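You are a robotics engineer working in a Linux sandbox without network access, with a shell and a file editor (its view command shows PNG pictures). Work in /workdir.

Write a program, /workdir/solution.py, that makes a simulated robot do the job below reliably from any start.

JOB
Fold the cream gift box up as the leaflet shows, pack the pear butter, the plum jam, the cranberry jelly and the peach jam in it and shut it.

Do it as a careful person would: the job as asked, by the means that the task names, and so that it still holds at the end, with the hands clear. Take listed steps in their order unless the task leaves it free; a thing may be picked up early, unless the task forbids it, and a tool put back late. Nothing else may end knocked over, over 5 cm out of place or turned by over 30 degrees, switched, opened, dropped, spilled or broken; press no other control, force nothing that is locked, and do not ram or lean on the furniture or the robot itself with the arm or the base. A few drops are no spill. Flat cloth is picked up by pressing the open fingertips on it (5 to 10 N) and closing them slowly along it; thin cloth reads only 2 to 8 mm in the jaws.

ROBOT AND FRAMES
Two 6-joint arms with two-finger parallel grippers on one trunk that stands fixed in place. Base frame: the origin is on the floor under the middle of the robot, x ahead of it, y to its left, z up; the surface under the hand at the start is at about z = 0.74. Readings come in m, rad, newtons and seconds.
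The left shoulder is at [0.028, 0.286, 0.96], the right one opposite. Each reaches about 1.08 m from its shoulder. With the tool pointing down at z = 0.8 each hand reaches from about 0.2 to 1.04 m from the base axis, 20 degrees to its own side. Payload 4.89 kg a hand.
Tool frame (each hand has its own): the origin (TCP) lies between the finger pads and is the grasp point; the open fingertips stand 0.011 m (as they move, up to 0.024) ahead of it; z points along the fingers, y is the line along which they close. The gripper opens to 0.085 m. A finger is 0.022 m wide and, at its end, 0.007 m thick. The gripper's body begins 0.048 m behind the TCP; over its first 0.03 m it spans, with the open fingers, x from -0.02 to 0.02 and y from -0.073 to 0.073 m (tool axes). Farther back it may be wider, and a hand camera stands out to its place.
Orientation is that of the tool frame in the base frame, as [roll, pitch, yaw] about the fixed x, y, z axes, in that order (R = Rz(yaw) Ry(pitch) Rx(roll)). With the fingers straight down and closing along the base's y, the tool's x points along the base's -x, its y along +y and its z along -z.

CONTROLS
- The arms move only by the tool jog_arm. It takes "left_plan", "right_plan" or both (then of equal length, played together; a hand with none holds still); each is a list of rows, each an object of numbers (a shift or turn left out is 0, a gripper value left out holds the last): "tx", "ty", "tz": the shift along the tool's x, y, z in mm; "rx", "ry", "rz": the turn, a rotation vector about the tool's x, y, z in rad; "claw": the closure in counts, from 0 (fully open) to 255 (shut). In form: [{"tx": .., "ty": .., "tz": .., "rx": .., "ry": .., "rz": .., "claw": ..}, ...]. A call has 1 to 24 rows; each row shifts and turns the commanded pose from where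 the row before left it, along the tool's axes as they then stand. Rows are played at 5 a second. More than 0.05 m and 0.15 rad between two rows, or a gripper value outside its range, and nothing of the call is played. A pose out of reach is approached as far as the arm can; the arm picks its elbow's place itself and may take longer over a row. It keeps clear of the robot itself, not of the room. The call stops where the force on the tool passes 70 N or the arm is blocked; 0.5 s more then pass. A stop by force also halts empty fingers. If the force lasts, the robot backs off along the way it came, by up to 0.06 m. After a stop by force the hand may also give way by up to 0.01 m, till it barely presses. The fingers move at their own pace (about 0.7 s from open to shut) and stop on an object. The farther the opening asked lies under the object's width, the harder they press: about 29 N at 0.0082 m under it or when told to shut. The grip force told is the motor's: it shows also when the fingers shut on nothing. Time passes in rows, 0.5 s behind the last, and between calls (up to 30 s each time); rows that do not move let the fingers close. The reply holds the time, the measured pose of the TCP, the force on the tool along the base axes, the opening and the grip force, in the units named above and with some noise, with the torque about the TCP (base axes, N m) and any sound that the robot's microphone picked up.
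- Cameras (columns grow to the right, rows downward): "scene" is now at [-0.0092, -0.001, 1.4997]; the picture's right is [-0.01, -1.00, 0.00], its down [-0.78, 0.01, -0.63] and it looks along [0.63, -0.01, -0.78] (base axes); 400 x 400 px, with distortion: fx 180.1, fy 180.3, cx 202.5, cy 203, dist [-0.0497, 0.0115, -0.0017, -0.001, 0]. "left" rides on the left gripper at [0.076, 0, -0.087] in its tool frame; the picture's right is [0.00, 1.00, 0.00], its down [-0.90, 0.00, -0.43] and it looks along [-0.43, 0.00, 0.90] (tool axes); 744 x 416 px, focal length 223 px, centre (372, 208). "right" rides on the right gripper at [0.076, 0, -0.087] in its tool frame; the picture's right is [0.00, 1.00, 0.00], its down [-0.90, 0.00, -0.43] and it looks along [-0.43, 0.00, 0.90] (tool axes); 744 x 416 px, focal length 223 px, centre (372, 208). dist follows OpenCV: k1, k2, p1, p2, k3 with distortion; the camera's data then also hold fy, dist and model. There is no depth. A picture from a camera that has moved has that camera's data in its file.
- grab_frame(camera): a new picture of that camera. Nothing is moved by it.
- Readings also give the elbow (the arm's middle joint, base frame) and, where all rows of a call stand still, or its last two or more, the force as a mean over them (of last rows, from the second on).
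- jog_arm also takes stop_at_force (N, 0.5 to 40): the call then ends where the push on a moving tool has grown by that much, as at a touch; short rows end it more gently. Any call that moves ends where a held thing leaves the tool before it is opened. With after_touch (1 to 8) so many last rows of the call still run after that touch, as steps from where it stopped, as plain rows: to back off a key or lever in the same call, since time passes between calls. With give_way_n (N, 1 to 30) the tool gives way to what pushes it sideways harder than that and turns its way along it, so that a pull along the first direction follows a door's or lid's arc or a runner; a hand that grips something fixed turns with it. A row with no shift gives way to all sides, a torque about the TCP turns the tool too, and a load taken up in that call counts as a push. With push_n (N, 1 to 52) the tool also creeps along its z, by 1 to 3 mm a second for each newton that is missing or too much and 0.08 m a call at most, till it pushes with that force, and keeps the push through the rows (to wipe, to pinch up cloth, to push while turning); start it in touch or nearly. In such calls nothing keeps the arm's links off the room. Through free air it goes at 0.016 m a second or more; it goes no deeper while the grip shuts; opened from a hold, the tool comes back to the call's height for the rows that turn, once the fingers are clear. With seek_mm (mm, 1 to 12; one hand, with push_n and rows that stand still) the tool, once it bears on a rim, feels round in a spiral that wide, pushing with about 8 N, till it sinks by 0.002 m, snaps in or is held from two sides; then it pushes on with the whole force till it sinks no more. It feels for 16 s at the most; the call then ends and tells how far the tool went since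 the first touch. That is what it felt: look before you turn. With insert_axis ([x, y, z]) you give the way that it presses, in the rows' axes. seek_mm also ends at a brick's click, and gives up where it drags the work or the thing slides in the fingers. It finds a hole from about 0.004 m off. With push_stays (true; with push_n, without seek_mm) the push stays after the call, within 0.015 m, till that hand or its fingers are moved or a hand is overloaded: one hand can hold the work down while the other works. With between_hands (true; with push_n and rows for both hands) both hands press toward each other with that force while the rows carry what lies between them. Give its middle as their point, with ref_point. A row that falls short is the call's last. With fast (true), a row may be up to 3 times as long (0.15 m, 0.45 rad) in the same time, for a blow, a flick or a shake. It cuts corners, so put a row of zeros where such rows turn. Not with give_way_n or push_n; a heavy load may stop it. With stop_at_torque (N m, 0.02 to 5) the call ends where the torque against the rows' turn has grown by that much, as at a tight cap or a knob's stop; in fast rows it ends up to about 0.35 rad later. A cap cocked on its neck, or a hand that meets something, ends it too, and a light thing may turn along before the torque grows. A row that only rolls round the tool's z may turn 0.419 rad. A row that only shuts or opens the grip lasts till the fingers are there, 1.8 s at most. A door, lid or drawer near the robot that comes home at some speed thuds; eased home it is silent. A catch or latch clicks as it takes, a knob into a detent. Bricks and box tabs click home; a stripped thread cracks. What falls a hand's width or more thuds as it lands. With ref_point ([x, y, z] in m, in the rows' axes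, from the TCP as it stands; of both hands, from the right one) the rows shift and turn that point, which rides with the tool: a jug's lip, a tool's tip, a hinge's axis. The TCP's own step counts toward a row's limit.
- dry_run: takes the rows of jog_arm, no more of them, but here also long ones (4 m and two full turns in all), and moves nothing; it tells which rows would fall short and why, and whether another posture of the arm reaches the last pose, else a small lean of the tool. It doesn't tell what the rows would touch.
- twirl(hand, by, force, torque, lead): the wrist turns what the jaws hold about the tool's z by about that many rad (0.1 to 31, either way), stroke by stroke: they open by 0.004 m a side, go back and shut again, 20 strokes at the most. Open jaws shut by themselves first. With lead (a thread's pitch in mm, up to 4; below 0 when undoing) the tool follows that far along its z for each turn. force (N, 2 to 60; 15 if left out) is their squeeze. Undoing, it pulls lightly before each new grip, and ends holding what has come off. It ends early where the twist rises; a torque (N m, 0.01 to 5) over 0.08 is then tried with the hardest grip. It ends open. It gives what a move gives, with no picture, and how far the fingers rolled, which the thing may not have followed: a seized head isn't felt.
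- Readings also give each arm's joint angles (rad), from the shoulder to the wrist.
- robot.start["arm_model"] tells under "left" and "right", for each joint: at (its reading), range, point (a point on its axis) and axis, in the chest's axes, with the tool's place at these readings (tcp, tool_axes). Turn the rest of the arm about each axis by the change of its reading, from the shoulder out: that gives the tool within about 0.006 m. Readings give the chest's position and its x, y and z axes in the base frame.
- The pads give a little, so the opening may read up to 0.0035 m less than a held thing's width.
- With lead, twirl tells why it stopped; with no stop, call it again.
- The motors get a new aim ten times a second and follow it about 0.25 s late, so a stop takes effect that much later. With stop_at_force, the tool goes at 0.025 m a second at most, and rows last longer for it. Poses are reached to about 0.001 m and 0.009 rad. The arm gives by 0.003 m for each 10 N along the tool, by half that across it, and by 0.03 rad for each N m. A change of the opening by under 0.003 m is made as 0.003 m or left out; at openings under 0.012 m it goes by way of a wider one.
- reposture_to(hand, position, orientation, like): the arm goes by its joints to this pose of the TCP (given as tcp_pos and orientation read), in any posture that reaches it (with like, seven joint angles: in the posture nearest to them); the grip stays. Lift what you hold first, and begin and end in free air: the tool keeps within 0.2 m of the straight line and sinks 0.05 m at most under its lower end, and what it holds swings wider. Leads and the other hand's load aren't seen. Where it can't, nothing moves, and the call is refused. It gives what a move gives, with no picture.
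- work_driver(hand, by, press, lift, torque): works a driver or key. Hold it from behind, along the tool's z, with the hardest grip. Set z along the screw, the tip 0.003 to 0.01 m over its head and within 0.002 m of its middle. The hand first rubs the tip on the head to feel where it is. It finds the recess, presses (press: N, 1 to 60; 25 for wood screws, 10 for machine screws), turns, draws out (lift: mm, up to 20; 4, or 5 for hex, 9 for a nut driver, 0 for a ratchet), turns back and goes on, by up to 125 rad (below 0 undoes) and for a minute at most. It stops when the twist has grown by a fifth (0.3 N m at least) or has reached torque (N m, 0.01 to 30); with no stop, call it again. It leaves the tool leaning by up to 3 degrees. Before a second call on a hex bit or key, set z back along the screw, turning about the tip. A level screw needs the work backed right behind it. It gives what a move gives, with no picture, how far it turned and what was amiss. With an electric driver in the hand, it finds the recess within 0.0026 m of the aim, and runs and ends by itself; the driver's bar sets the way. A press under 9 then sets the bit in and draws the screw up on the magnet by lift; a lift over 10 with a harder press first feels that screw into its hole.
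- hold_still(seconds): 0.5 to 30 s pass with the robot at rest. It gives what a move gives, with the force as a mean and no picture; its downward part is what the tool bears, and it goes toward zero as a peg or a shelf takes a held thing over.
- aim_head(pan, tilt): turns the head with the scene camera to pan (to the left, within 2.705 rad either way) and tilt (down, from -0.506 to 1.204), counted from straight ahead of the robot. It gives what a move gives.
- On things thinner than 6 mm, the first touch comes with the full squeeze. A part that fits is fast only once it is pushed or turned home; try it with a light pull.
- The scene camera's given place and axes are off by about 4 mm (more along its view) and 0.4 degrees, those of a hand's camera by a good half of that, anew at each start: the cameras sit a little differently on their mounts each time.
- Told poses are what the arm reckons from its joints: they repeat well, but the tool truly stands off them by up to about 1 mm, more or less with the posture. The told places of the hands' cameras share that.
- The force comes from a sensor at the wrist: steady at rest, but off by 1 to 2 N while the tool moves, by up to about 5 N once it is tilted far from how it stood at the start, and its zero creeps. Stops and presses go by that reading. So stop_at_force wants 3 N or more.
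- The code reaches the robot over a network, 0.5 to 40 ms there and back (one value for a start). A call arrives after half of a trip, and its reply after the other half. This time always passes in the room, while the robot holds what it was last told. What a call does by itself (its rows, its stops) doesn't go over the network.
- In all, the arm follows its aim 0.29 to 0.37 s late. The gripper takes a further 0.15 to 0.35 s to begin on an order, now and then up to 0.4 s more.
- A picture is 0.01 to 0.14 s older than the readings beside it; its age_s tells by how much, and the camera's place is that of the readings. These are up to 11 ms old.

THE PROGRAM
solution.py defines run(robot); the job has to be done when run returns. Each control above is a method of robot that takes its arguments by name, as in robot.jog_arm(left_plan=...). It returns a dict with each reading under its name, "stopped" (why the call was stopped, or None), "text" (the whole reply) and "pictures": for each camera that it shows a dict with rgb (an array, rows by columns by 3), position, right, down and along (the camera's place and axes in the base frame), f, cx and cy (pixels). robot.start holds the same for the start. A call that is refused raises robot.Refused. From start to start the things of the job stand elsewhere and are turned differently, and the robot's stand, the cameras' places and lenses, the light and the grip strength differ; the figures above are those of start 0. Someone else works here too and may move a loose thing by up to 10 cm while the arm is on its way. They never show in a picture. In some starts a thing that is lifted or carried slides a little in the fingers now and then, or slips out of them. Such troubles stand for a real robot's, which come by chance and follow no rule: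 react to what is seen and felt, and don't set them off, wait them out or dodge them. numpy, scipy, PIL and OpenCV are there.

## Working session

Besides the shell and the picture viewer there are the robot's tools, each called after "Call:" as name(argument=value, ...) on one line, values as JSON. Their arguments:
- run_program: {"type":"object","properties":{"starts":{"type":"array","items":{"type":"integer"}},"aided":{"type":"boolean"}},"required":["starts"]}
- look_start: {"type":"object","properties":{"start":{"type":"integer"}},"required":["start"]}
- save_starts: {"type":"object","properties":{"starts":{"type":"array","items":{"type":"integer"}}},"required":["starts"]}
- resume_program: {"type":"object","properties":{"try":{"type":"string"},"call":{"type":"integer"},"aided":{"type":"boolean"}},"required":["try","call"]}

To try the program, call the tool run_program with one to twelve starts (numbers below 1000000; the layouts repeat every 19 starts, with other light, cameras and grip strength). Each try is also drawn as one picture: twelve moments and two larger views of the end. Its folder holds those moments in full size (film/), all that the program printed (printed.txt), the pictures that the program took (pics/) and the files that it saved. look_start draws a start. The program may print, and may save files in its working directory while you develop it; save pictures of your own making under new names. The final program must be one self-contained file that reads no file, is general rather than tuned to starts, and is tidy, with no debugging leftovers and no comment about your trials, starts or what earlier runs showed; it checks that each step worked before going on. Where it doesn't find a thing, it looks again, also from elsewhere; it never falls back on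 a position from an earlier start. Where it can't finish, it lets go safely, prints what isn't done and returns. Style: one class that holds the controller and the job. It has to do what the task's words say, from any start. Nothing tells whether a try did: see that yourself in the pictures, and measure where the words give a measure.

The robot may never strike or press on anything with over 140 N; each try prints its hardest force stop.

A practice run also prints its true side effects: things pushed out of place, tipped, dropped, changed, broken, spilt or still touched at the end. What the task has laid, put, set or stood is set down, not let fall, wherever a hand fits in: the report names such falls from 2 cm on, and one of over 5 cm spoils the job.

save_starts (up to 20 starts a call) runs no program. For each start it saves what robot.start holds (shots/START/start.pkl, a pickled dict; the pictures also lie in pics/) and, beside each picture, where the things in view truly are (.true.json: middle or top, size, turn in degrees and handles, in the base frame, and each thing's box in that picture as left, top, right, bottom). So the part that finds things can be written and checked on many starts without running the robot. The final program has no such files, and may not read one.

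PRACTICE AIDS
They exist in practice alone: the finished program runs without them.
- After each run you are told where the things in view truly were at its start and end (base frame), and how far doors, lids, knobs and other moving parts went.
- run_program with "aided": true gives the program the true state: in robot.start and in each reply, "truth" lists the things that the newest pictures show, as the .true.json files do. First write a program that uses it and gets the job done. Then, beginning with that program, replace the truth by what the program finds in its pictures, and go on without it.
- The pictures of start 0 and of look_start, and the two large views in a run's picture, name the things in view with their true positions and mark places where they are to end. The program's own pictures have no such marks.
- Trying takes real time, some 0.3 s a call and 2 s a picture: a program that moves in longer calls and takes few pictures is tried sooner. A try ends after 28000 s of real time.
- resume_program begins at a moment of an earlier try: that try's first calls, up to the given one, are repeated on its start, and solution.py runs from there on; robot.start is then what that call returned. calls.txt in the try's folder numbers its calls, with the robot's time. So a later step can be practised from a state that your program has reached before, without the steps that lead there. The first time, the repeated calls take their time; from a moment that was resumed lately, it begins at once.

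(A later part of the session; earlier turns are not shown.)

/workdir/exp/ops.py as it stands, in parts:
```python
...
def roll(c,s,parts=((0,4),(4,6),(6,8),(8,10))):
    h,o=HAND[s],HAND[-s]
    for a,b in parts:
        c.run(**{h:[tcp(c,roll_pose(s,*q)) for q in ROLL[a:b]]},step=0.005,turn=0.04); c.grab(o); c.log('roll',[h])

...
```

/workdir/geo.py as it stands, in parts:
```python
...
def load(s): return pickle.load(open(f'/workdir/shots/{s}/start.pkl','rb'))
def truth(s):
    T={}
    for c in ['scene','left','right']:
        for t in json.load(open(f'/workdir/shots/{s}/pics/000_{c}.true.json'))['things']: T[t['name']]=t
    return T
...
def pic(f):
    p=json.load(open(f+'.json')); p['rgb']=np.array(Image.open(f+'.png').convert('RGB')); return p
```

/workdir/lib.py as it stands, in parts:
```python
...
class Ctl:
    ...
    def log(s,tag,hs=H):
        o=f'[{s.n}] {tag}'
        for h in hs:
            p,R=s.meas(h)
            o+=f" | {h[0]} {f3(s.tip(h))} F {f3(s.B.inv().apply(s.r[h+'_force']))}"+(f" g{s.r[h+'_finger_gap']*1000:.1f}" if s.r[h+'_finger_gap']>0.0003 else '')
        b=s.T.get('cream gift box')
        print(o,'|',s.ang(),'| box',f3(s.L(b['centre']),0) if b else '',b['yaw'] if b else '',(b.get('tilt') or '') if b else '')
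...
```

View /workdir/view/a.png

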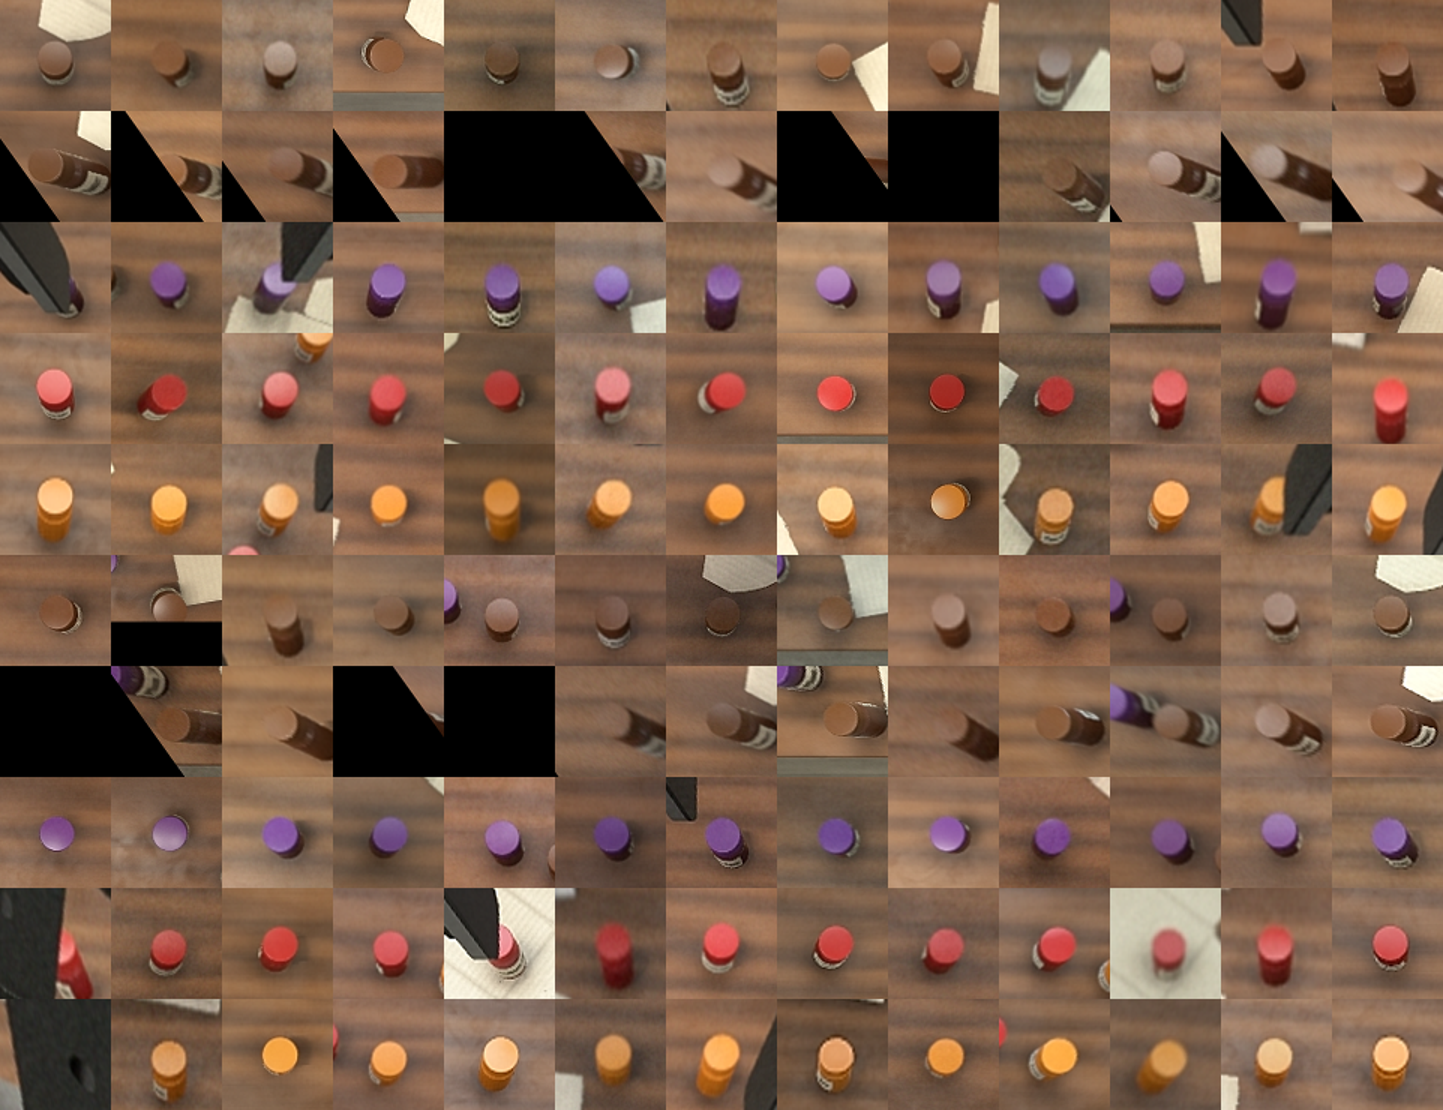

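```bash
mkdir -p /workdir/src; cd /workdir
cat > src/a_head.py <<'E'
"""Folds a flat mailer blank into a box, packs four jars in it and shuts it.

Lengths are in mm and angles in degrees. Most poses are given in the box's frame: u to the right,
v toward the lid, w up, from the middle of its floor. A side is +1 (right) or -1 (left).
"""
import re

import cv2
import numpy as np
from scipy.optimize import least_squares
from scipy.spatial.transform import Rotation

RIGHT, LEFT = 1, -1
SIDES = (LEFT, RIGHT)
HAND = {RIGHT: "right", LEFT: "left"}
TABLE_Z = 740.0
JAR_RADIUS, JAR_HEIGHT = 19.0, 36.0
# Hue of each jar's lid, and the jar's side and v in the box.
JARS = {
    "pear butter": (22, LEFT, 26),
    "plum jam": (275, LEFT, -19),
    "cranberry jelly": (358, RIGHT, 26),
    "peach jam": (30, RIGHT, -19),
}
CARD_COLOUR = np.array([215.0, 210.0, 185.0])


def unit(vector):
    vector = np.asarray(vector, float)
    return vector / np.linalg.norm(vector, axis=-1, keepdims=True)


def about(axis, angle):
    return Rotation.from_euler(axis, angle, degrees=True)


def heading(angle):
    return np.array([np.cos(np.radians(angle)), np.sin(np.radians(angle))])


def blank_panels():
    """Each panel's parent, a point on its crease, the way out from that crease and its corners."""
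    def mirrored(corners):
        return [(-u, v) for u, v in corners][::-1]

    def symmetric(corners):
        return corners + mirrored(corners)

    def strip(near, far, half):
        return [(near, -half), (far, -half), (far, half), (near, half)]

    ear = [(93, 57), (144.5, 57.5), (144.5, 100), (120, 114.5), (93, 117.5)]
    wing = [(88.5, 120), (104, 124), (119, 134), (133, 150), (142, 169), (142, 206), (88.5, 226)]
    panels = {
        "floor": (None, None, None, symmetric([(95.5, -56), (95.5, 56)])),
        "front": ("floor", (0, -56), (0, -1), symmetric([(93, -118), (93, -56)])),
        "back": ("floor", (0, 56), (0, 1), symmetric([(93, 56), (93, 118)])),
        "lid": ("back", (0, 118), (0, 1), symmetric([(88.5, 118), (88.5, 228)])),
        "tuck": ("lid", (0, 228), (0, 1), symmetric([(84.5, 228), (84.5, 270), (80, 281), (70, 285.5)])),
    }
    for side, hand in HAND.items():
        for name, parent, u, corners in (
            ("front ear", "front", 93, [(a, -b) for a, b in ear][::-1]),
            ("back ear", "back", 93, ear),
            ("outer wall", "floor", 95.5, strip(95.5, 158, 55.5)),
            ("wall top", f"{hand} outer wall", 158, strip(158, 163, 54)),
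            ("inner wall", f"{hand} wall top", 163, strip(163, 224, 53)),
            ("wing", "lid", 88.5, wing),
        ):
            corners = corners if side == RIGHT else mirrored(corners)
            panels[f"{hand} {name}"] = (parent, (u * side, 0), (side, 0), corners)
    return panels


PANELS = blank_panels()
CORNERS = [np.array(panel[3], float) for panel in PANELS.values()]


def rim_samples(spacing=5.0):
    """Points round the panels of the flat blank, with the rim's direction and the panel's number."""
    points, directions, owners = [], [], []
    for index, corners in enumerate(CORNERS):
        for start, end in zip(corners, np.roll(corners, -1, axis=0)):
            count = int(np.linalg.norm(end - start) / spacing)
            for share in (np.arange(count) + 0.5) / max(count, 1):
                points.append([*(start + share * (end - start)), 0, 1])
                directions.append([*unit(end - start), 0, 0])
                owners.append(index)
    return np.array(points), np.array(directions), np.array(owners)


RIM, RIM_DIRECTION, RIM_PANEL = rim_samples()


def panel_frames(state):
    """Where each panel lies in the base frame, for the card's x, y, yaw and crease angles."""
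    frames = {}
    for name, (parent, point, out, _) in PANELS.items():
        frame = np.eye(4)
        if parent is None:
            frame[:3, :3] = about("z", state["yaw"]).as_matrix()
            frame[:3, 3] = state["x"], state["y"], TABLE_Z + 1
        else:
            frame[:3, :3] = cv2.Rodrigues(np.array([out[1], -out[0], 0]) * np.radians(state[name]))[0]
            frame[:3, 3] = (*point, 0) - frame[:3, :2] @ point
            frame = frames[parent] @ frame
        frames[name] = frame
    return np.array(list(frames.values()))


def placed(frames, vectors, owners):
    return np.einsum("nij,nj->ni", frames[owners, :3], vectors)


def card_distance(frames, eye, rays):
    """How far each unit ray from the eye goes before it meets the card."""
    distance = np.full(len(rays), np.inf)
    for frame, corners in zip(frames, CORNERS):
        origin, local = (eye - frame[:3, 3]) @ frame[:3, :3], rays @ frame[:3, :3]
        reach = -origin[2] / (local[:, 2] + 1e-12)
        offset = (origin[:2] + reach[:, None] * local[:, :2])[:, None] - corners
        edges = np.roll(corners, -1, axis=0) - corners
        inside = (edges[:, 0] * offset[..., 1] >= edges[:, 1] * offset[..., 0]).all(axis=1)
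        distance = np.where(inside & (reach > 0), np.minimum(distance, reach), distance)
    return distance


def sample(image, pixels):
    """The image's values at an array of pixel positions; NaN outside it."""
    flat = pixels.reshape(-1, pixels.shape[-2], 2).astype(np.float32)
    values = cv2.remap(image, flat[..., 0], flat[..., 1], cv2.INTER_LINEAR, borderValue=(np.nan,) * 4)
    return values.reshape(pixels.shape[:-1] + image.shape[2:])


def plane(xs, ys, height):
    """A grid of base-frame points at a height over the table: rows go with x, columns with y."""
    x, y = np.meshgrid(xs, ys, indexing="ij")
    return np.dstack([x, y, np.full(x.shape, TABLE_Z + height)])


E
cat > src/c_vision.py <<'E'

    # ------------------------------------------------------------------ cameras

    def photograph(self, side):
        return self.prepare(side, self.robot.grab_frame(camera=HAND[side])["pictures"][HAND[side]])

    def prepare(self, side, picture):
        """Adds a colour-balanced image to a picture; NaN marks where the grippers are in the way."""
        rgb = picture["rgb"].astype(np.float32)
        brightest = cv2.GaussianBlur(rgb, (0, 0), 1.2).max(axis=2)
        dark = (brightest < 0.55 * np.median(brightest[:FREE_ROWS])).astype(np.uint8)
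        _, parts = cv2.connectedComponents(dark)
        gripper = np.isin(parts, parts[-1][parts[-1] > 0])
        gripper[:FREE_ROWS] = False
        gripper = cv2.morphologyEx(gripper.astype(np.uint8), cv2.MORPH_CLOSE, np.ones((25, 25)))
        rgb *= self.gain[side].astype(np.float32)
        rgb[cv2.dilate(gripper, np.ones((9, 9))) > 0] = np.nan
        return dict(picture, side=side, image=rgb)

    def camera(self, picture, mount=None):
        """The camera's place and axes, put right by what is known of its mount."""
        mount = self.mount[picture["side"]] if mount is None else mount
        axes = np.array([picture["right"], picture["down"], picture["along"]], float).T
        eye = 1000 * np.array(picture["position"]) + axes @ mount[:3]
        return eye, axes @ cv2.Rodrigues(np.radians(mount[3:]))[0]

    def project(self, picture, points, mount=None):
        eye, axes = self.camera(picture, mount)
        local = (points - eye) @ axes
        depth = np.maximum(local[..., 2], 1.0)
        x, y = local[..., 0] / depth, local[..., 1] / depth
        if "dist" in picture:
            k1, k2, p1, p2, k3 = picture["dist"]
            r2 = x * x + y * y
            scale = 1 + r2 * (k1 + r2 * (k2 + r2 * k3))
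            x, y = (x * scale + 2 * p1 * x * y + p2 * (r2 + 2 * x * x),
                    y * scale + 2 * p2 * x * y + p1 * (r2 + 2 * y * y))
        return np.stack([picture["cx"] - 0.5 + picture["f"] * x,
                         picture["cy"] - 0.5 + picture.get("fy", picture["f"]) * y], axis=-1)

    def seen(self, picture, points):
        """The colours in which a picture shows these points."""
        return sample(picture["image"], self.project(picture, points))

    # ------------------------------------------------------------------ seeing the card

    def match_blank(self, pictures):
        """Finds the flat blank anywhere on the table by its outline; returns how well it fits."""
        step, half = 6.0, 52
        xs, ys = np.arange(100, 1400, step), np.arange(-800, 800, step)
        layers = []
        for picture in pictures:
            blue = self.seen(picture, plane(xs, ys, 1))[..., 2]
            dark, light = np.nanpercentile(blue, [30, 97])
            layers.append(np.clip((blue - dark) / (light - dark) * 4 - 2, -1, 1))
        light = (np.nansum(layers, axis=0) / np.maximum(np.isfinite(layers).sum(axis=0), 1)).astype(np.float32)
        best = -np.inf
        for yaw in range(-180, 180, 3):
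            shape = np.zeros((2 * half + 1,) * 2, np.uint8)
            for corners in CORNERS:
                turned = corners @ about("z", yaw).as_matrix()[:2, :2].T / step + half
                cv2.fillPoly(shape, [np.round(turned[:, ::-1]).astype(np.int32)], 1)
            outside = cv2.dilate(shape, np.ones((7, 7))) - shape
            template = (shape / shape.sum() - outside / outside.sum()).astype(np.float32)
            _, score, _, (column, row) = cv2.minMaxLoc(cv2.matchTemplate(light, template, cv2.TM_CCORR))
            if score > best:
                best = score
                self.card.update(x=xs[row + half], y=ys[column + half], yaw=float(yaw))
        return best / 2

    def outline(self, picture, state):
        """The rim points at which the card stands out in a picture: numbers, pixels and normals."""
        frames, (eye, _) = panel_frames(state), self.camera(picture)
        points, directions = placed(frames, RIM, RIM_PANEL), placed(frames, RIM_DIRECTION, RIM_PANEL)
        distance = np.linalg.norm(points - eye, axis=1)
        across = 2.5 * unit(np.cross(points - eye, directions))
        behind = [card_distance(frames, eye, unit(points + k * across - eye)) - distance for k in (-1, 1)]
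        chosen = np.flatnonzero((np.minimum(*behind) > -9) & (np.maximum(*behind) > 9))
        pixels = self.project(picture, points[chosen])
        along = unit(self.project(picture, points[chosen] + directions[chosen]) - pixels + 1e-9)
        return chosen, pixels, along[:, ::-1] * (1, -1)

    @staticmethod
    def steepness(picture, pixels, normals, reach):
        """How fast the colour changes along each normal, out to so many pixels either way."""
        offsets = np.arange(-reach - 1, reach + 1.1, 0.5)
        line = pixels[:, None] + offsets[:, None] * normals[:, None]
        along = (normals[:, ::-1] * (1, -1))[:, None]
        colour = sum(sample(picture["image"], line + k * along) for k in (-1.5, 0, 1.5)) / 3
        shade = np.sqrt(colour + 10)
        change = shade[:, 4:] - shade[:, :-4]
        return offsets[2:-2], np.hypot(change.mean(axis=2), 2 * (change[..., 0] - change[..., 1]))

    def support(self, pictures, state, panels=None):
        """The share of the outline, or of these panels' part of it, that the pictures bear out."""
        marks = []
        for picture in pictures:
            chosen, pixels, normals = self.outline(picture, state)
            if panels is not None:
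                own = np.isin(RIM_PANEL[chosen], [list(PANELS).index(name) for name in panels])
                pixels, normals = pixels[own], normals[own]
            if len(pixels):
                offsets, steep = self.steepness(picture, pixels, normals, 5)
                steep = steep[np.isfinite(steep).all(axis=1)]
                near = (steep * np.exp(-(offsets / 3) ** 2)).max(axis=1)
                marks.extend(np.minimum(near / (steep.max(axis=1) + 0.3), 0.8) / 0.8)
        return np.sum(marks) / (len(marks) + 3)

    def edge_points(self, picture, reach):
        """Pairs points of the card's outline with the nearest clear edge in a picture."""
        chosen, pixels, normals = self.outline(picture, self.card)
        if not len(chosen):
            return chosen, pixels, normals
        offsets, steep = self.steepness(picture, pixels, normals, reach)
        steep = cv2.GaussianBlur(steep, (5, 1), 1.0)
        rows = np.arange(len(chosen))
        peak = np.nan_to_num(steep * np.exp(-0.5 * (offsets / reach) ** 2))[:, 1:-1].argmax(axis=1) + 1
        before, top, after = (steep[rows, peak + k] for k in (-1, 0, 1))
        shift = offsets[peak] + np.clip(0.25 * (after - before) / (2 * top - before - after + 1e-6), -0.5, 0.5)
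        clear = np.isfinite(steep).all(axis=1) & (top > 0.5)
        return chosen[clear], (pixels + shift[:, None] * normals)[clear], normals[clear]

    def fit_card(self, pictures, creases=(), reaches=(9, 5, 3), calibrate=False):
        """Fits the card's place and these crease angles to pictures; if asked, the mounts too."""
        names = ["x", "y", "yaw", *creases]
        for reach in reaches:
            matches = [(picture, *self.edge_points(picture, reach)) for picture in pictures]
            start = np.array([self.card[name] for name in names])

            def unpack(values):
                state = dict(self.card, **dict(zip(names, start + values[:len(names)])))
                mounts = dict(zip(SIDES, values[len(names):].reshape(2, 6))) if calibrate else self.mount
                return state, mounts

            def misfit(values):
                state, mounts = unpack(values)
                frames = panel_frames(state)
                errors = [0.1 * values[:len(names)]]
                for picture, chosen, pixels, normals in matches:
                    points = placed(frames, RIM[chosen], RIM_PANEL[chosen])
                    offset = self.project(picture, points, mounts[picture["side"]]) - pixels
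                    errors.append((offset * normals).sum(axis=1))
                if calibrate:
                    errors += [np.tile(mounts[side] / MOUNT_SPREAD / 2, 8) for side in SIDES]
                return np.concatenate(errors)

            guess = np.concatenate([np.zeros(len(names))] + [self.mount[side] for side in SIDES if calibrate])
            result = least_squares(misfit, guess, loss="cauchy", f_scale=reach / 4, max_nfev=12)
            self.card, self.mount = unpack(result.x)
        return self.support(pictures, self.card)

    def scan_crease(self, pictures, crease, low, high):
        """Sets a crease to the angle, within this range, that the pictures bear out best."""
        moved = [crease]
        for name, panel in PANELS.items():
            if panel[0] in moved:
                moved.append(name)
        angles = np.arange(low, high + 1, 2.0)
        scores = [self.support(pictures, dict(self.card, **{crease: angle}), moved) for angle in angles]
        self.card[crease] = angles[np.argmax(scores)]
        return max(scores)

    def balance(self, picture):
        """Sets a camera's gains so that the flat blank shows in its known colour."""
        inner = RIM * (0.6, 0.3, 1, 1)
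        colours = self.seen(picture, placed(panel_frames(self.card), inner, 0 * RIM_PANEL)[None])[0]
        if np.isfinite(colours).any():
            self.gain[picture["side"]] *= CARD_COLOUR / np.nanmedian(colours, axis=0)
        return self.prepare(picture["side"], picture)

    # ------------------------------------------------------------------ seeing the table and the jars

    def woodiness(self, picture, points):
        colour = self.seen(picture, points) + 5
        return np.log(colour[..., 0] / colour[..., 1])

    def find_edge(self, pictures):
        """The table's near edge: its x straight ahead and its slant; None if it isn't seen."""
        xs, ys = np.arange(400, 750, 1.0), np.arange(-450, 451, 10.0)
        rises = []
        for picture in pictures:
            wood = cv2.blur(self.woodiness(picture, plane(xs, ys, 0)), (1, 3))
            rises.append(np.clip(np.nan_to_num(np.roll(wood, -2, axis=0) - np.roll(wood, 2, axis=0)), -0.3, 0.3))
        rise, best = np.mean(rises, axis=0), (0.02, None)
        for slant in np.arange(-12, 12.1, 0.25):
            rows = np.arange(10, len(xs) - 10)[:, None] - np.round(ys * np.tan(np.radians(slant))).astype(int)
            scores = rise[np.clip(rows, 5, len(xs) - 6), np.arange(len(ys))].mean(axis=1)
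            if scores.max() > best[0]:
                best = scores.max(), (xs[10 + scores.argmax()], slant)
        return best[1]
E
cat > src/b_stub.py <<'E'
FREE_ROWS = 226
MOUNT_SPREAD = np.array([2.5, 2.5, 2.5, 0.25, 0.25, 0.25])
class GiftBoxJob:
    def __init__(self, robot):
        self.mount = {side: np.zeros(6) for side in SIDES}
        self.gain = {side: np.ones(3) for side in SIDES}
        self.card = dict.fromkeys(["x", "y", "yaw", *PANELS], 0.0)
E
mkdir -p tests; cat > tests/common.py <<'E'
import sys,os,glob,json,time,warnings; sys.path.insert(0,'/workdir'); os.chdir('/workdir')
from geo import load,truth,pic
from PIL import Image
src=open('src/a_head.py').read()+open('src/b_motion.py' if os.path.exists('src/b_motion.py') else 'src/b_stub.py').read()+open('src/c_vision.py').read()
exec(compile(src,'job','exec'))
np.set_printoptions(precision=2,suppress=True,linewidth=200)
class FakeRobot:
    start=load(9)
def job(): return GiftBoxJob(FakeRobot())
def cases(which='all'):
    for k in range(100,106):
        d=f'runs/032_start{k}'; yield k,json.load(open(d+'/truth.json')),{-1:pic(d+'/pics/003_left'),1:pic(d+'/pics/004_right')}
    if which=='all':
        for k in list(range(19))+list(range(200,220)):
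            s=load(k); yield k,truth(k),{-1:s['pictures']['left'],1:s['pictures']['right']}
def draw(j,p,scale=1):
    im=np.nan_to_num(p['image'],nan=0).clip(0,255).astype(np.uint8); im[np.isnan(p['image'][...,0])]=(0,0,90)
    im=cv2.resize(im,None,fx=scale,fy=scale,interpolation=cv2.INTER_CUBIC)
    _,px,_=j.outline(p,j.card)
    for q in px:
        if np.abs(q).max()<3000: cv2.circle(im,tuple(np.round((q+.5)*scale-.5).astype(int)),max(0,scale-1),(0,255,0) if scale>1 else (0,160,255),-1)
    return im[::-1,::-1]
E
cat > tests/t_blank.py <<'E'
from common import *
out=[]
for k,T,P in cases():
    j=job(); t=time.time(); ps=[j.prepare(s,P[s]) for s in SIDES]
    m=j.match_blank(ps); ps=[j.balance(p) for p in ps]; sup=j.fit_card(ps); s0=dict(j.card); sup2=j.fit_card(ps,reaches=(3,3),calibrate=True); e=j.find_edge(ps)
    b=T['cream gift box']; err=lambda c: np.array([c['x']-b['centre'][0]*1000,c['y']-b['centre'][1]*1000,c['yaw']-b['yaw']]).round(1)
    print(k,k%19,'match %.2f sup %.2f %.2f'%(m,sup,sup2),err(s0),err(j.card),'edge',e and (int(e[0]),float(e[1])),'%.1fs'%(time.time()-t))
    if k in (102,103): out.append(np.hstack([draw(j,p) for p in ps]))
Image.fromarray(np.vstack(out)).save('view/a.png')
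E
cd tests; python3 t_blank.py
```

```text
100 5 match 0.92 sup 0.93 0.99 [-0.1 -0.3  0.5] [3.4 0.4 0.4] edge None 0.6s
101 6 match 0.94 sup 0.98 0.99 [ 0.6 -0.9  0.1] [ 0.7 -0.6  0. ] edge None 0.8s
102 7 match 0.87 sup 0.94 0.99 [0.9 4.1 0.4] [-1.8  0.6  0.5] edge None 0.8s
103 8 match 0.90 sup 0.95 0.99 [-0.7 -1.4 -0.1] [-1.4 -1.2 -0. ] edge None 0.5s
104 9 match 0.93 sup 0.95 0.99 [4.2 2.4 0.3] [3.3 1.7 0.3] edge None 0.5s
105 10 match 0.93 sup 0.97 0.99 [ 2.5  0.5 -0. ] [1.  0.1 0. ] edge None 0.5s
0 0 match 0.80 sup 0.90 0.98 [-0.6  2.4 -0.3] [-1.5 -0.2 -0.4] edge None 0.5s
1 1 match 0.85 sup 0.98 0.99 [ 2.  -0.5  0.4] [1.9 0.2 0.3] edge None 0.4s
2 2 match 0.79 sup 0.86 0.98 [ 1.6  0.  -0.2] [-0.3  1.4 -0.2] edge None 0.4s
3 3 match 0.83 sup 0.92 0.97 [1.2 0.6 0.6] [-0.8 -2.3  0.3] edge (554, 0.0) 0.5s
4 4 match 0.85 sup 0.97 0.98 [-0.9  0.1  0.1] [ 1.5 -1.4  0.1] edge (520, 0.25) 0.4s
5 5 match 0.79 sup 0.89 0.98 [-0.3  0.7  0.6] [-1.   0.   0.6] edge (517, 0.0) 0.4s
6 6 match 0.90 sup 0.97 0.98 [0.3 0.9 0.3] [-0.9  0.5  0.3] edge (517, 0.0) 0.4s
7 7 match 0.87 sup 0.95 0.98 [2.  0.3 0.5] [0.6 0.6 0.6] edge (568, 0.0) 0.4s
8 8 match 0.83 sup 0.98 0.98 [-1.  -1.3 -0.1] [-0.2  0.1  0. ] edge (569, -0.25) 0.4s
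9 9 match 0.83 sup 0.97 0.98 [ 0.8 -1.7  0.5] [ 1.1 -1.6  0.4] edge None 0.4s
10 10 match 0.83 sup 0.85 0.98 [ 1.3  0.7 -0.2] [-1.6 -0.1 -0.2] edge (564, 0.0) 0.5s
11 11 match 0.86 sup 0.83 0.98 [ 3.7 -0.   0.3] [ 0.6 -1.1  0.4] edge (520, 0.0) 0.5s
12 12 match 0.87 sup 0.88 0.97 [ 2.4  2.9 -0. ] [ 1.8 -1.8 -0.2] edge (521, 0.0) 0.5s
13 13 match 0.92 sup 0.90 0.99 [1.7 1.  0.5] [1.6 0.7 0.6] edge None 0.5s
14 14 match 0.89 sup 0.98 0.99 [ 1.1  1.1 -0.2] [ 1.3 -0.7 -0.3] edge None 0.4s
15 15 match 0.84 sup 0.96 0.98 [3.5 2.5 0.2] [1.7 2.  0.3] edge (522, 0.0) 0.4s
16 16 match 0.77 sup 0.70 0.98 [ 1.4 -4.6 -0.2] [-0.7  0.7 -0.1] edge None 0.5s
17 17 match 0.89 sup 0.91 0.98 [ 0.2 -5.6 -0.2] [ 0.6 -1.5 -0.2] edge None 0.5s
18 18 match 0.88 sup 0.95 0.99 [-1.8  0.8  0. ] [-0.1 -0.1  0. ] edge None 0.4s
200 10 match 0.80 sup 0.73 0.98 [-0.7  2.8 -0.4] [-0.3  3.6 -0.2] edge None 0.5s
201 11 match 0.84 sup 0.97 0.98 [0.  2.9 0.4] [-1.6  0.6  0.5] edge (519, 0.0) 0.4s
202 12 match 0.86 sup 0.91 0.97 [ 4.2 -1.9 -0.5] [ 1.7 -1.3 -0.1] edge None 0.4s
203 13 match 0.92 sup 0.93 0.99 [-1.5  3.2  0.5] [1.5 0.6 0.5] edge None 0.4s
204 14 match 0.86 sup 0.98 0.98 [1.6 0.7 0. ] [ 1.4 -0.1  0.1] edge None 0.4s
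205 15 match 0.81 sup 0.72 0.99 [-4.1  1.3  0.1] [-3.2  0.7  0.1] edge (515, -0.25) 0.5s
206 16 match 0.88 sup 0.95 0.98 [-1.7  0.3 -0.3] [-1.5 -1.2 -0.2] edge None 0.4s
207 17 match 0.93 sup 0.98 0.99 [-3.3  1.7 -0. ] [-2.1  0.6 -0. ] edge None 0.4s
208 18 match 0.91 sup 0.86 0.99 [ 0.9 -2.1 -0.2] [ 0.4  0.7 -0. ] edge None 0.4s
209 0 match 0.86 sup 0.98 0.98 [-2.2  1.5 -0.2] [-1.2 -0.4 -0.1] edge (568, 0.0) 0.4s
210 1 match 0.81 sup 0.96 0.98 [1.4 0.5 0.2] [ 0.1 -0.2  0.3] edge (568, 0.0) 0.4s
211 2 match 0.86 sup 0.85 0.98 [ 3.9  0.1 -0.5] [ 3.   1.2 -0.4] edge (570, 0.0) 0.4s
212 3 match 0.80 sup 0.88 0.98 [ 0.7 -2.7  0.5] [ 0.9 -1.9  0.5] edge None 0.4s
213 4 match 0.87 sup 0.98 0.98 [ 2.2  1.5 -0. ] [ 0.9 -1.5 -0.1] edge (505, 0.0) 0.4s
214 5 match 0.87 sup 0.90 0.98 [ 0.  -1.6  0.4] [ 0.3 -0.4  0.4] edge (520, 0.0) 0.4s
215 6 match 0.83 sup 0.98 0.98 [1.5 0.6 0.2] [-0.4 -0.3  0.2] edge None 0.4s
216 7 match 0.85 sup 0.98 0.99 [-0.9  0.3  0.5] [-0.   0.5  0.5] edge (568, 0.0) 0.4s
217 8 match 0.79 sup 0.70 0.97 [0.7 5.2 0.3] [-1.9  2.1  0.2] edge None 0.4s
218 9 match 0.81 sup 0.93 0.99 [ 3.8 -0.4  0.5] [ 2.8 -0.6  0.6] edge None 0.4s
219 10 match 0.83 sup 0.85 0.98 [ 3.1 -0.3  0.3] [ 1.1  1.7 -0.2] edge None 0.4s
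```

View /workdir/view/a.png

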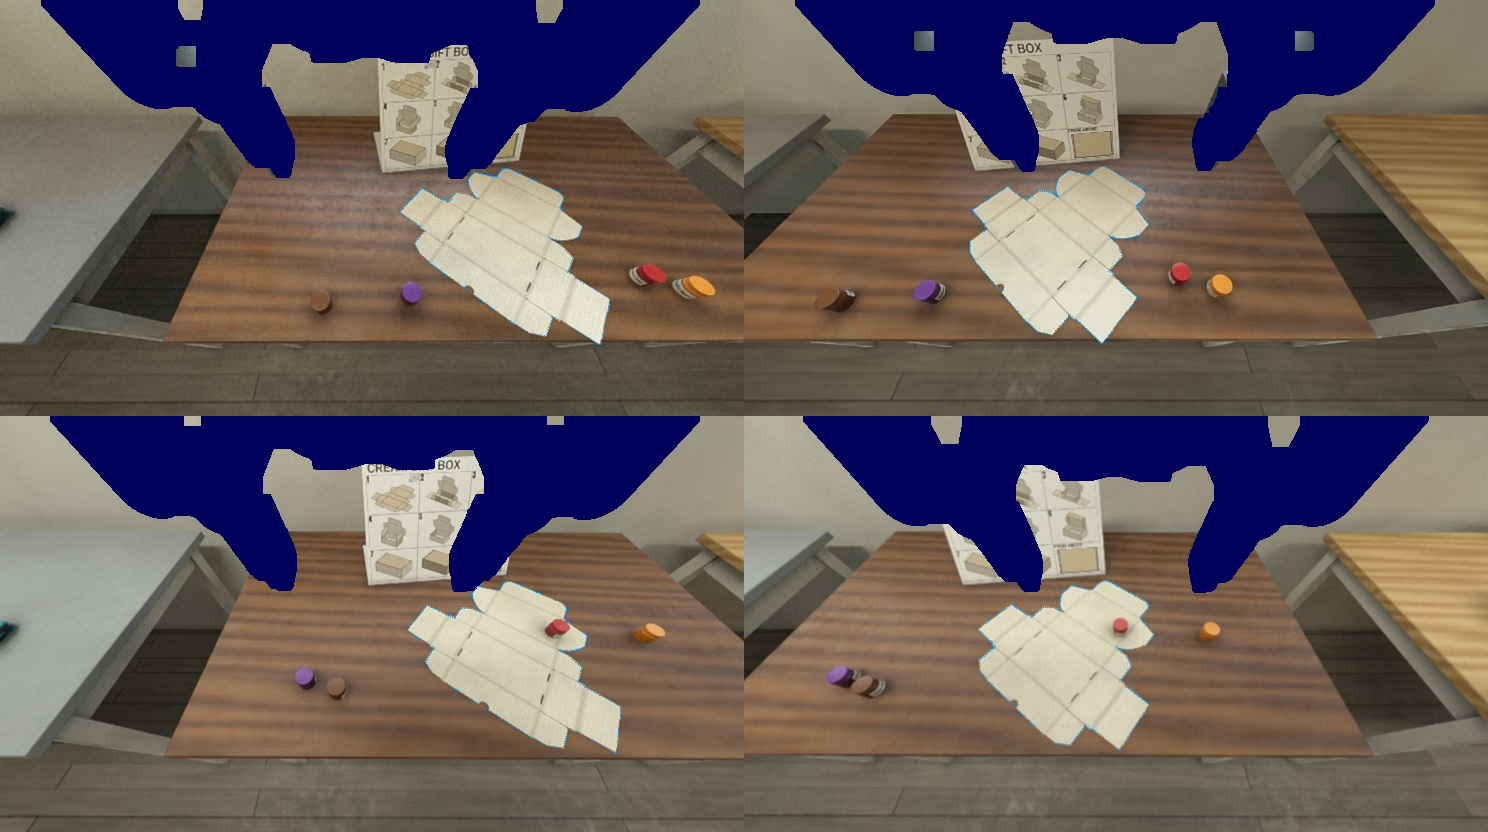

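```bash
cd /workdir; python3 - <<'E'
s=open('src/c_vision.py').read()
a=s.index('        rgb = picture["rgb"].astype'); b=s.index('    def camera(')
s=s[:a]+'''        image = picture["rgb"] * self.gain[side].astype(np.float32)
        fingers = (picture["cx"], picture["cy"]) + picture["f"] * FINGERS_IN_VIEW
        cv2.fillPoly(image, [fingers.astype(np.int32)], (np.nan,) * 3)
        return dict(picture, side=side, image=image)

'''+s[b:]
s=s.replace("NaN marks where the grippers are in the way","NaN marks where the hand's own fingers are")
s=s.replace('''            wood = cv2.blur(self.woodiness(picture, plane(xs, ys, 0)), (1, 3))
''','''            wood = cv2.GaussianBlur(self.woodiness(picture, plane(xs, ys, 0)), (1, 5), 1.5)
''')
s+='''
    def jar_evidence(self, picture, xs, ys):
        """For a grid of places: how much a jar seems to stand there, and its lid's colour."""
        step = xs[1] - xs[0]
        tops = plane(xs, ys, JAR_HEIGHT)
        eye, _ = self.camera(picture)
        smooth = dict(picture, image=cv2.GaussianBlur(picture["image"], (3, 3), 0.7))
        colour = self.seen(smooth, tops)
        shade = np.log(colour + 12)

        def ring(image, radius, angle):
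            du, dv = radius / step * heading(angle)
            shift = np.float32([[1, 0, -dv], [0, 1, -du]])
            return cv2.warpAffine(image, shift, image.shape[1::-1], borderValue=(np.nan,) * 3)

        angles = range(0, 360, 24)
        inside = np.array([ring(shade, JAR_RADIUS - 4, angle) for angle in angles])
        outside = np.array([ring(shade, JAR_RADIUS + 3.5, angle) for angle in angles])
        lid = (inside.mean(axis=0) + shade) / 2
        uneven = np.abs(inside - lid).mean(axis=(0, 3))
        rim = np.minimum(np.abs(inside - outside).mean(axis=3), 0.3).mean(axis=0)
        toward = np.degrees(np.arctan2(eye[1] - tops[..., 1], eye[0] - tops[..., 0]))
        darker = []
        for turn in (-55, -28, 0, 28, 55):
            out = np.dstack([*heading(toward + turn), 0 * toward])
            flank = np.log(self.seen(smooth, tops + (JAR_RADIUS + 2) * out - (0, 0, 4)) + 12)
            darker.append(np.clip((lid - flank).mean(axis=2), -0.1, 0.4))
        score = rim + 0.7 * np.mean(darker, axis=0) - 1.2 * uneven
        return score, np.exp(lid) - 12

    @staticmethod
    def jar_kind(colour):
        """The number in JARS of the jar whose lid has this colour, or -1."""
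        red, green, blue = np.moveaxis(np.maximum(np.nan_to_num(colour), 1), -1, 0)
        warmth = (green - blue) / np.maximum(red - blue, 1)
        kinds = np.full(red.shape, -1)
        kinds[(red > 1.1 * green) & (green > 0.97 * blue) & (red < 200)] = 0
        kinds[(red > 1.15 * green) & (warmth > 0.38) & (red > 165) & (green > 1.12 * blue)] = 3
        kinds[(red > 1.3 * green) & (warmth < 0.17)] = 2
        kinds[(blue > 1.15 * green) & (blue > 0.9 * red)] = 1
        return kinds
'''
open('src/c_vision.py','w').write(s)
s=open('src/b_stub.py').read().replace('FREE_ROWS = 226','''FINGERS_IN_VIEW = np.array([(-1.6, 1.0), (-1.02, 0.42), (-0.72, 0.42), (-0.5, 0.11), (0, 0.04),
                            (0.5, 0.11), (0.72, 0.42), (1.02, 0.42), (1.6, 1.0)])''')
open('src/b_stub.py','w').write(s)
E
cat > tests/t_jar.py <<'E'
from common import *
warnings.simplefilter('ignore')
rows=[];cols={n:[] for n in JARS}
for k,T,P in cases():
    j=job(); t=time.time(); ps=[j.prepare(s,P[s]) for s in SIDES]
    m=j.match_blank(ps); ps=[j.balance(p) for p in ps]; j.fit_card(ps); j.fit_card(ps,reaches=(3,3),calibrate=True); e=j.find_edge(ps)
    xs,ys=np.arange(500,1060,3.),np.arange(-620,620,3.)
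    ev=[j.jar_evidence(p,xs,ys) for p in ps]
    o=f'{k} e{e and (int(e[0]),float(e[1]))}'
    X,Y=np.meshgrid(xs,ys,indexing='ij')
    for (sc,col),s in zip(ev,SIDES):
        kinds=j.jar_kind(col); far=np.ones(X.shape,bool); sc=np.nan_to_num(sc,nan=-1)
        for n in JARS:
            if n not in T: continue
            d=np.hypot(X-T[n]['centre'][0]*1000,Y-T[n]['centre'][1]*1000); far&=d>40
            q=np.where(d<8,sc,-1); i=np.unravel_index(q.argmax(),q.shape)
            if q[i]>-1 and JARS[n][1]==s:
                o+=f' | {n[:4]} {q[i]:.2f} k{kinds[i]} d{d[i]:.0f}'; cols[n].append(col[i])
        q=np.where(far&(kinds>=0)&(X>(e[0] if e else 520)),sc,-1); i=np.unravel_index(q.argmax(),q.shape); o+=f' | FALSE {q[i]:.2f} k{kinds[i]} @{X[i]:.0f},{Y[i]:.0f}'
    print(o)
for n,c in cols.items():
    c=np.array(c); r,g,b=c.T; pc=lambda v:np.percentile(v,[0,10,50,90,100])
    print(n,'R',pc(r).round(),'R/G',pc(r/g),'G/B',pc(g/b),'warm',pc((g-b)/(r-b)))
E
cd tests; time python3 t_jar.py
```

```text
100 e(524, 0.0) | pear 0.16 k0 d2 | plum 0.45 k1 d3 | FALSE 0.31 k0 @824,-218 | cran 0.37 k2 d4 | peac 0.53 k3 d3 | FALSE 0.15 k0 @614,298
101 e(520, 0.0) | pear 0.34 k0 d5 | plum 0.42 k1 d4 | FALSE 0.14 k0 @542,358 | cran 0.40 k2 d2 | peac 0.50 k3 d1 | FALSE 0.16 k0 @869,286
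102 e(568, 0.0) | pear 0.37 k0 d2 | plum 0.47 k1 d2 | FALSE 0.30 k0 @653,-377 | cran 0.36 k2 d2 | peac 0.51 k3 d2 | FALSE 0.28 k0 @584,-239
103 e(568, -0.25) | pear 0.39 k0 d4 | plum 0.47 k1 d4 | FALSE 0.20 k0 @587,244 | peac 0.52 k3 d3 | FALSE 0.24 k0 @587,-176
104 e(524, -0.25) | pear 0.46 k0 d4 | plum 0.46 k1 d6 | FALSE 0.15 k0 @545,289 | peac 0.53 k3 d5 | FALSE 0.17 k0 @545,-206
105 e(569, 0.25) | pear 0.33 k0 d2 | plum 0.49 k1 d1 | FALSE 0.17 k0 @587,286 | cran 0.42 k2 d4 | peac 0.54 k3 d1 | FALSE 0.20 k0 @587,-197
0 e(567, 0.25) | FALSE 0.27 k3 @578,238 | cran 0.33 k2 d2 | FALSE 0.19 k0 @854,127
1 e(571, 0.0) | pear 0.34 k0 d3 | plum 0.34 k1 d2 | FALSE 0.33 k0 @716,-287 | FALSE 0.17 k0 @590,-86
2 e(566, 0.5) | FALSE 0.28 k0 @575,214 | cran 0.31 k2 d3 | FALSE 0.14 k0 @932,118
3 e(569, -0.25) | FALSE 0.18 k0 @704,229 | FALSE 0.13 k0 @803,184
4 e(520, 0.0) | pear 0.36 k0 d1 | plum 0.45 k1 d3 | FALSE 0.30 k0 @749,-389 | FALSE 0.20 k0 @539,-278
5 e(517, 0.0) | pear 0.19 k0 d1 | plum 0.42 k1 d3 | FALSE 0.35 k0 @809,-194 | FALSE 0.23 k0 @533,-86
6 e(518, 0.0) | plum 0.46 k1 d1 | FALSE 0.13 k0 @632,-224 | peac 0.50 k3 d1 | FALSE 0.23 k0 @536,-71
7 e(567, 0.0) | FALSE 0.26 k0 @575,166 | FALSE 0.29 k0 @581,-254
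8 e(567, -0.25) | FALSE 0.27 k0 @578,133 | FALSE 0.30 k0 @581,-263
9 e(520, 0.0) | FALSE 0.19 k0 @536,328 | FALSE 0.17 k0 @674,-257
10 e(565, 0.0) | FALSE 0.26 k0 @581,313 | FALSE 0.26 k0 @575,-188
11 e(519, 0.0) | FALSE 0.19 k0 @533,313 | FALSE 0.15 k0 @539,-149
12 e(522, -0.25) | FALSE 0.18 k0 @1007,-194 | FALSE 0.22 k0 @539,-212
13 e(522, 0.0) | pear 0.29 k0 d0 | FALSE 0.15 k2 @764,-266 | peac 0.51 k3 d3 | FALSE 0.19 k0 @542,-131
14 e(522, -0.25) | pear 0.25 k0 d5 | FALSE 0.16 k0 @647,166 | cran 0.40 k2 d2 | FALSE 0.19 k0 @848,187
15 e(521, 0.0) | pear 0.32 k0 d5 | FALSE 0.23 k0 @536,340 | peac 0.50 k3 d4 | FALSE 0.18 k0 @779,-554
16 e(567, 0.5) | FALSE 0.20 k3 @569,286 | cran 0.33 k2 d2 | peac 0.52 k3 d2 | FALSE 0.20 k0 @902,229
17 e(571, 0.0) | pear 0.21 k0 d2 | plum 0.47 k1 d3 | FALSE 0.15 k0 @803,-158 | cran 0.29 k2 d2 | FALSE 0.14 k0 @593,-98
18 e(520, 0.0) | pear 0.23 k0 d2 | FALSE 0.16 k0 @599,-254 | cran 0.08 k2 d7 | peac 0.53 k3 d2 | FALSE 0.16 k2 @749,169
200 e(567, 0.0) | pear 0.32 k0 d6 | FALSE 0.18 k0 @809,-221 | FALSE 0.24 k0 @584,-209
201 e(519, 0.0) | pear 0.37 k0 d1 | plum 0.42 k1 d4 | FALSE 0.15 k0 @674,-368 | cran 0.41 k2 d1 | FALSE 0.18 k0 @683,250
202 e(523, 0.0) | FALSE 0.31 k0 @782,-272 | FALSE 0.17 k0 @731,349
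203 e(522, 0.0) | pear 0.33 k0 d0 | FALSE 0.13 k0 @725,256 | peac 0.49 k3 d3 | FALSE 0.14 k0 @545,-131
204 e(520, 0.25) | pear 0.27 k0 d4 | FALSE 0.23 k0 @533,247 | cran 0.37 k2 d1 | FALSE 0.18 k0 @845,175
205 e(516, -0.25) | pear 0.29 k0 d3 | plum 0.41 k1 d3 | FALSE 0.15 k0 @584,289 | FALSE 0.23 k0 @530,-125
206 e(566, 0.0) | FALSE 0.26 k0 @578,187 | cran 0.34 k2 d1 | peac 0.52 k3 d2 | FALSE 0.18 k0 @896,220
207 e(568, 0.0) | pear 0.19 k0 d4 | plum 0.45 k1 d4 | FALSE 0.14 k0 @803,-161 | cran 0.29 k2 d2 | FALSE 0.13 k0 @590,-188
208 e(518, 0.0) | FALSE 0.22 k0 @530,193 | cran 0.28 k2 d3 | peac 0.41 k3 d2 | FALSE 0.17 k0 @785,160
209 e(566, 0.0) | FALSE 0.29 k0 @575,268 | cran 0.37 k2 d3 | FALSE 0.26 k0 @584,-251
210 e(567, 0.0) | plum 0.43 k1 d1 | FALSE 0.28 k0 @704,-284 | FALSE 0.21 k0 @581,-278
211 e(570, -0.25) | FALSE 0.19 k0 @587,232 | cran 0.39 k2 d4 | FALSE 0.27 k0 @581,-329
212 e(570, 0.0) | FALSE 0.15 k0 @590,403 | FALSE 0.25 k0 @896,346
213 e(522, 0.25) | pear 0.32 k0 d3 | plum 0.32 k1 d3 | FALSE 0.23 k0 @752,-392 | FALSE 0.07 k0 @548,-320
214 e(520, 0.0) | plum 0.37 k1 d3 | FALSE 0.32 k0 @821,-200 | cran 0.05 k2 d8 | FALSE 0.17 k0 @539,-92
215 e(519, 0.0) | plum 0.48 k1 d1 | FALSE 0.25 k3 @596,-236 | cran 0.39 k2 d2 | peac 0.52 k3 d1 | FALSE 0.21 k0 @869,286
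216 e(569, -0.25) | pear 0.34 k0 d1 | plum 0.46 k1 d1 | FALSE 0.26 k0 @650,-371 | peac 0.52 k3 d3 | FALSE 0.25 k0 @584,-254
217 e(568, 0.0) | pear 0.38 k0 d2 | plum 0.36 k1 d5 | FALSE 0.19 k0 @587,307 | FALSE 0.13 k0 @593,-185
218 e(523, 0.25) | plum 0.48 k1 d3 | FALSE 0.19 k0 @749,-236 | FALSE 0.16 k0 @824,238
219 e(570, 0.0) | pear 0.18 k0 d4 | FALSE 0.21 k3 @815,-224 | FALSE 0.24 k0 @584,-179
pear butter R [ 90. 113. 128. 143. 159.] R/G [1.18 1.23 1.38 1.46 1.49] G/B [1.14 1.18 1.37 1.5  1.57] warm [0.37 0.4  0.41 0.42 0.45]
plum jam R [ 86. 115. 134. 147. 153.] R/G [1.21 1.29 1.4  1.52 1.57] G/B [0.52 0.54 0.62 0.7  0.74] warm [2.31 2.5  2.84 3.56 4.12]
cranberry jelly R [149. 165. 183. 193. 197.] R/G [2.05 2.12 2.81 3.05 3.15] G/B [1.01 1.04 1.09 1.13 1.2 ] warm [0.01 0.03 0.04 0.06 0.1 ]
peach jam R [204. 213. 219. 234. 237.] R/G [1.21 1.28 1.41 1.48 1.49] G/B [1.4  1.49 1.84 2.28 2.41] warm [0.46 0.51 0.54 0.57 0.59]
real	0m27.080s
user	0m25.942s
sys	0m1.126s
```

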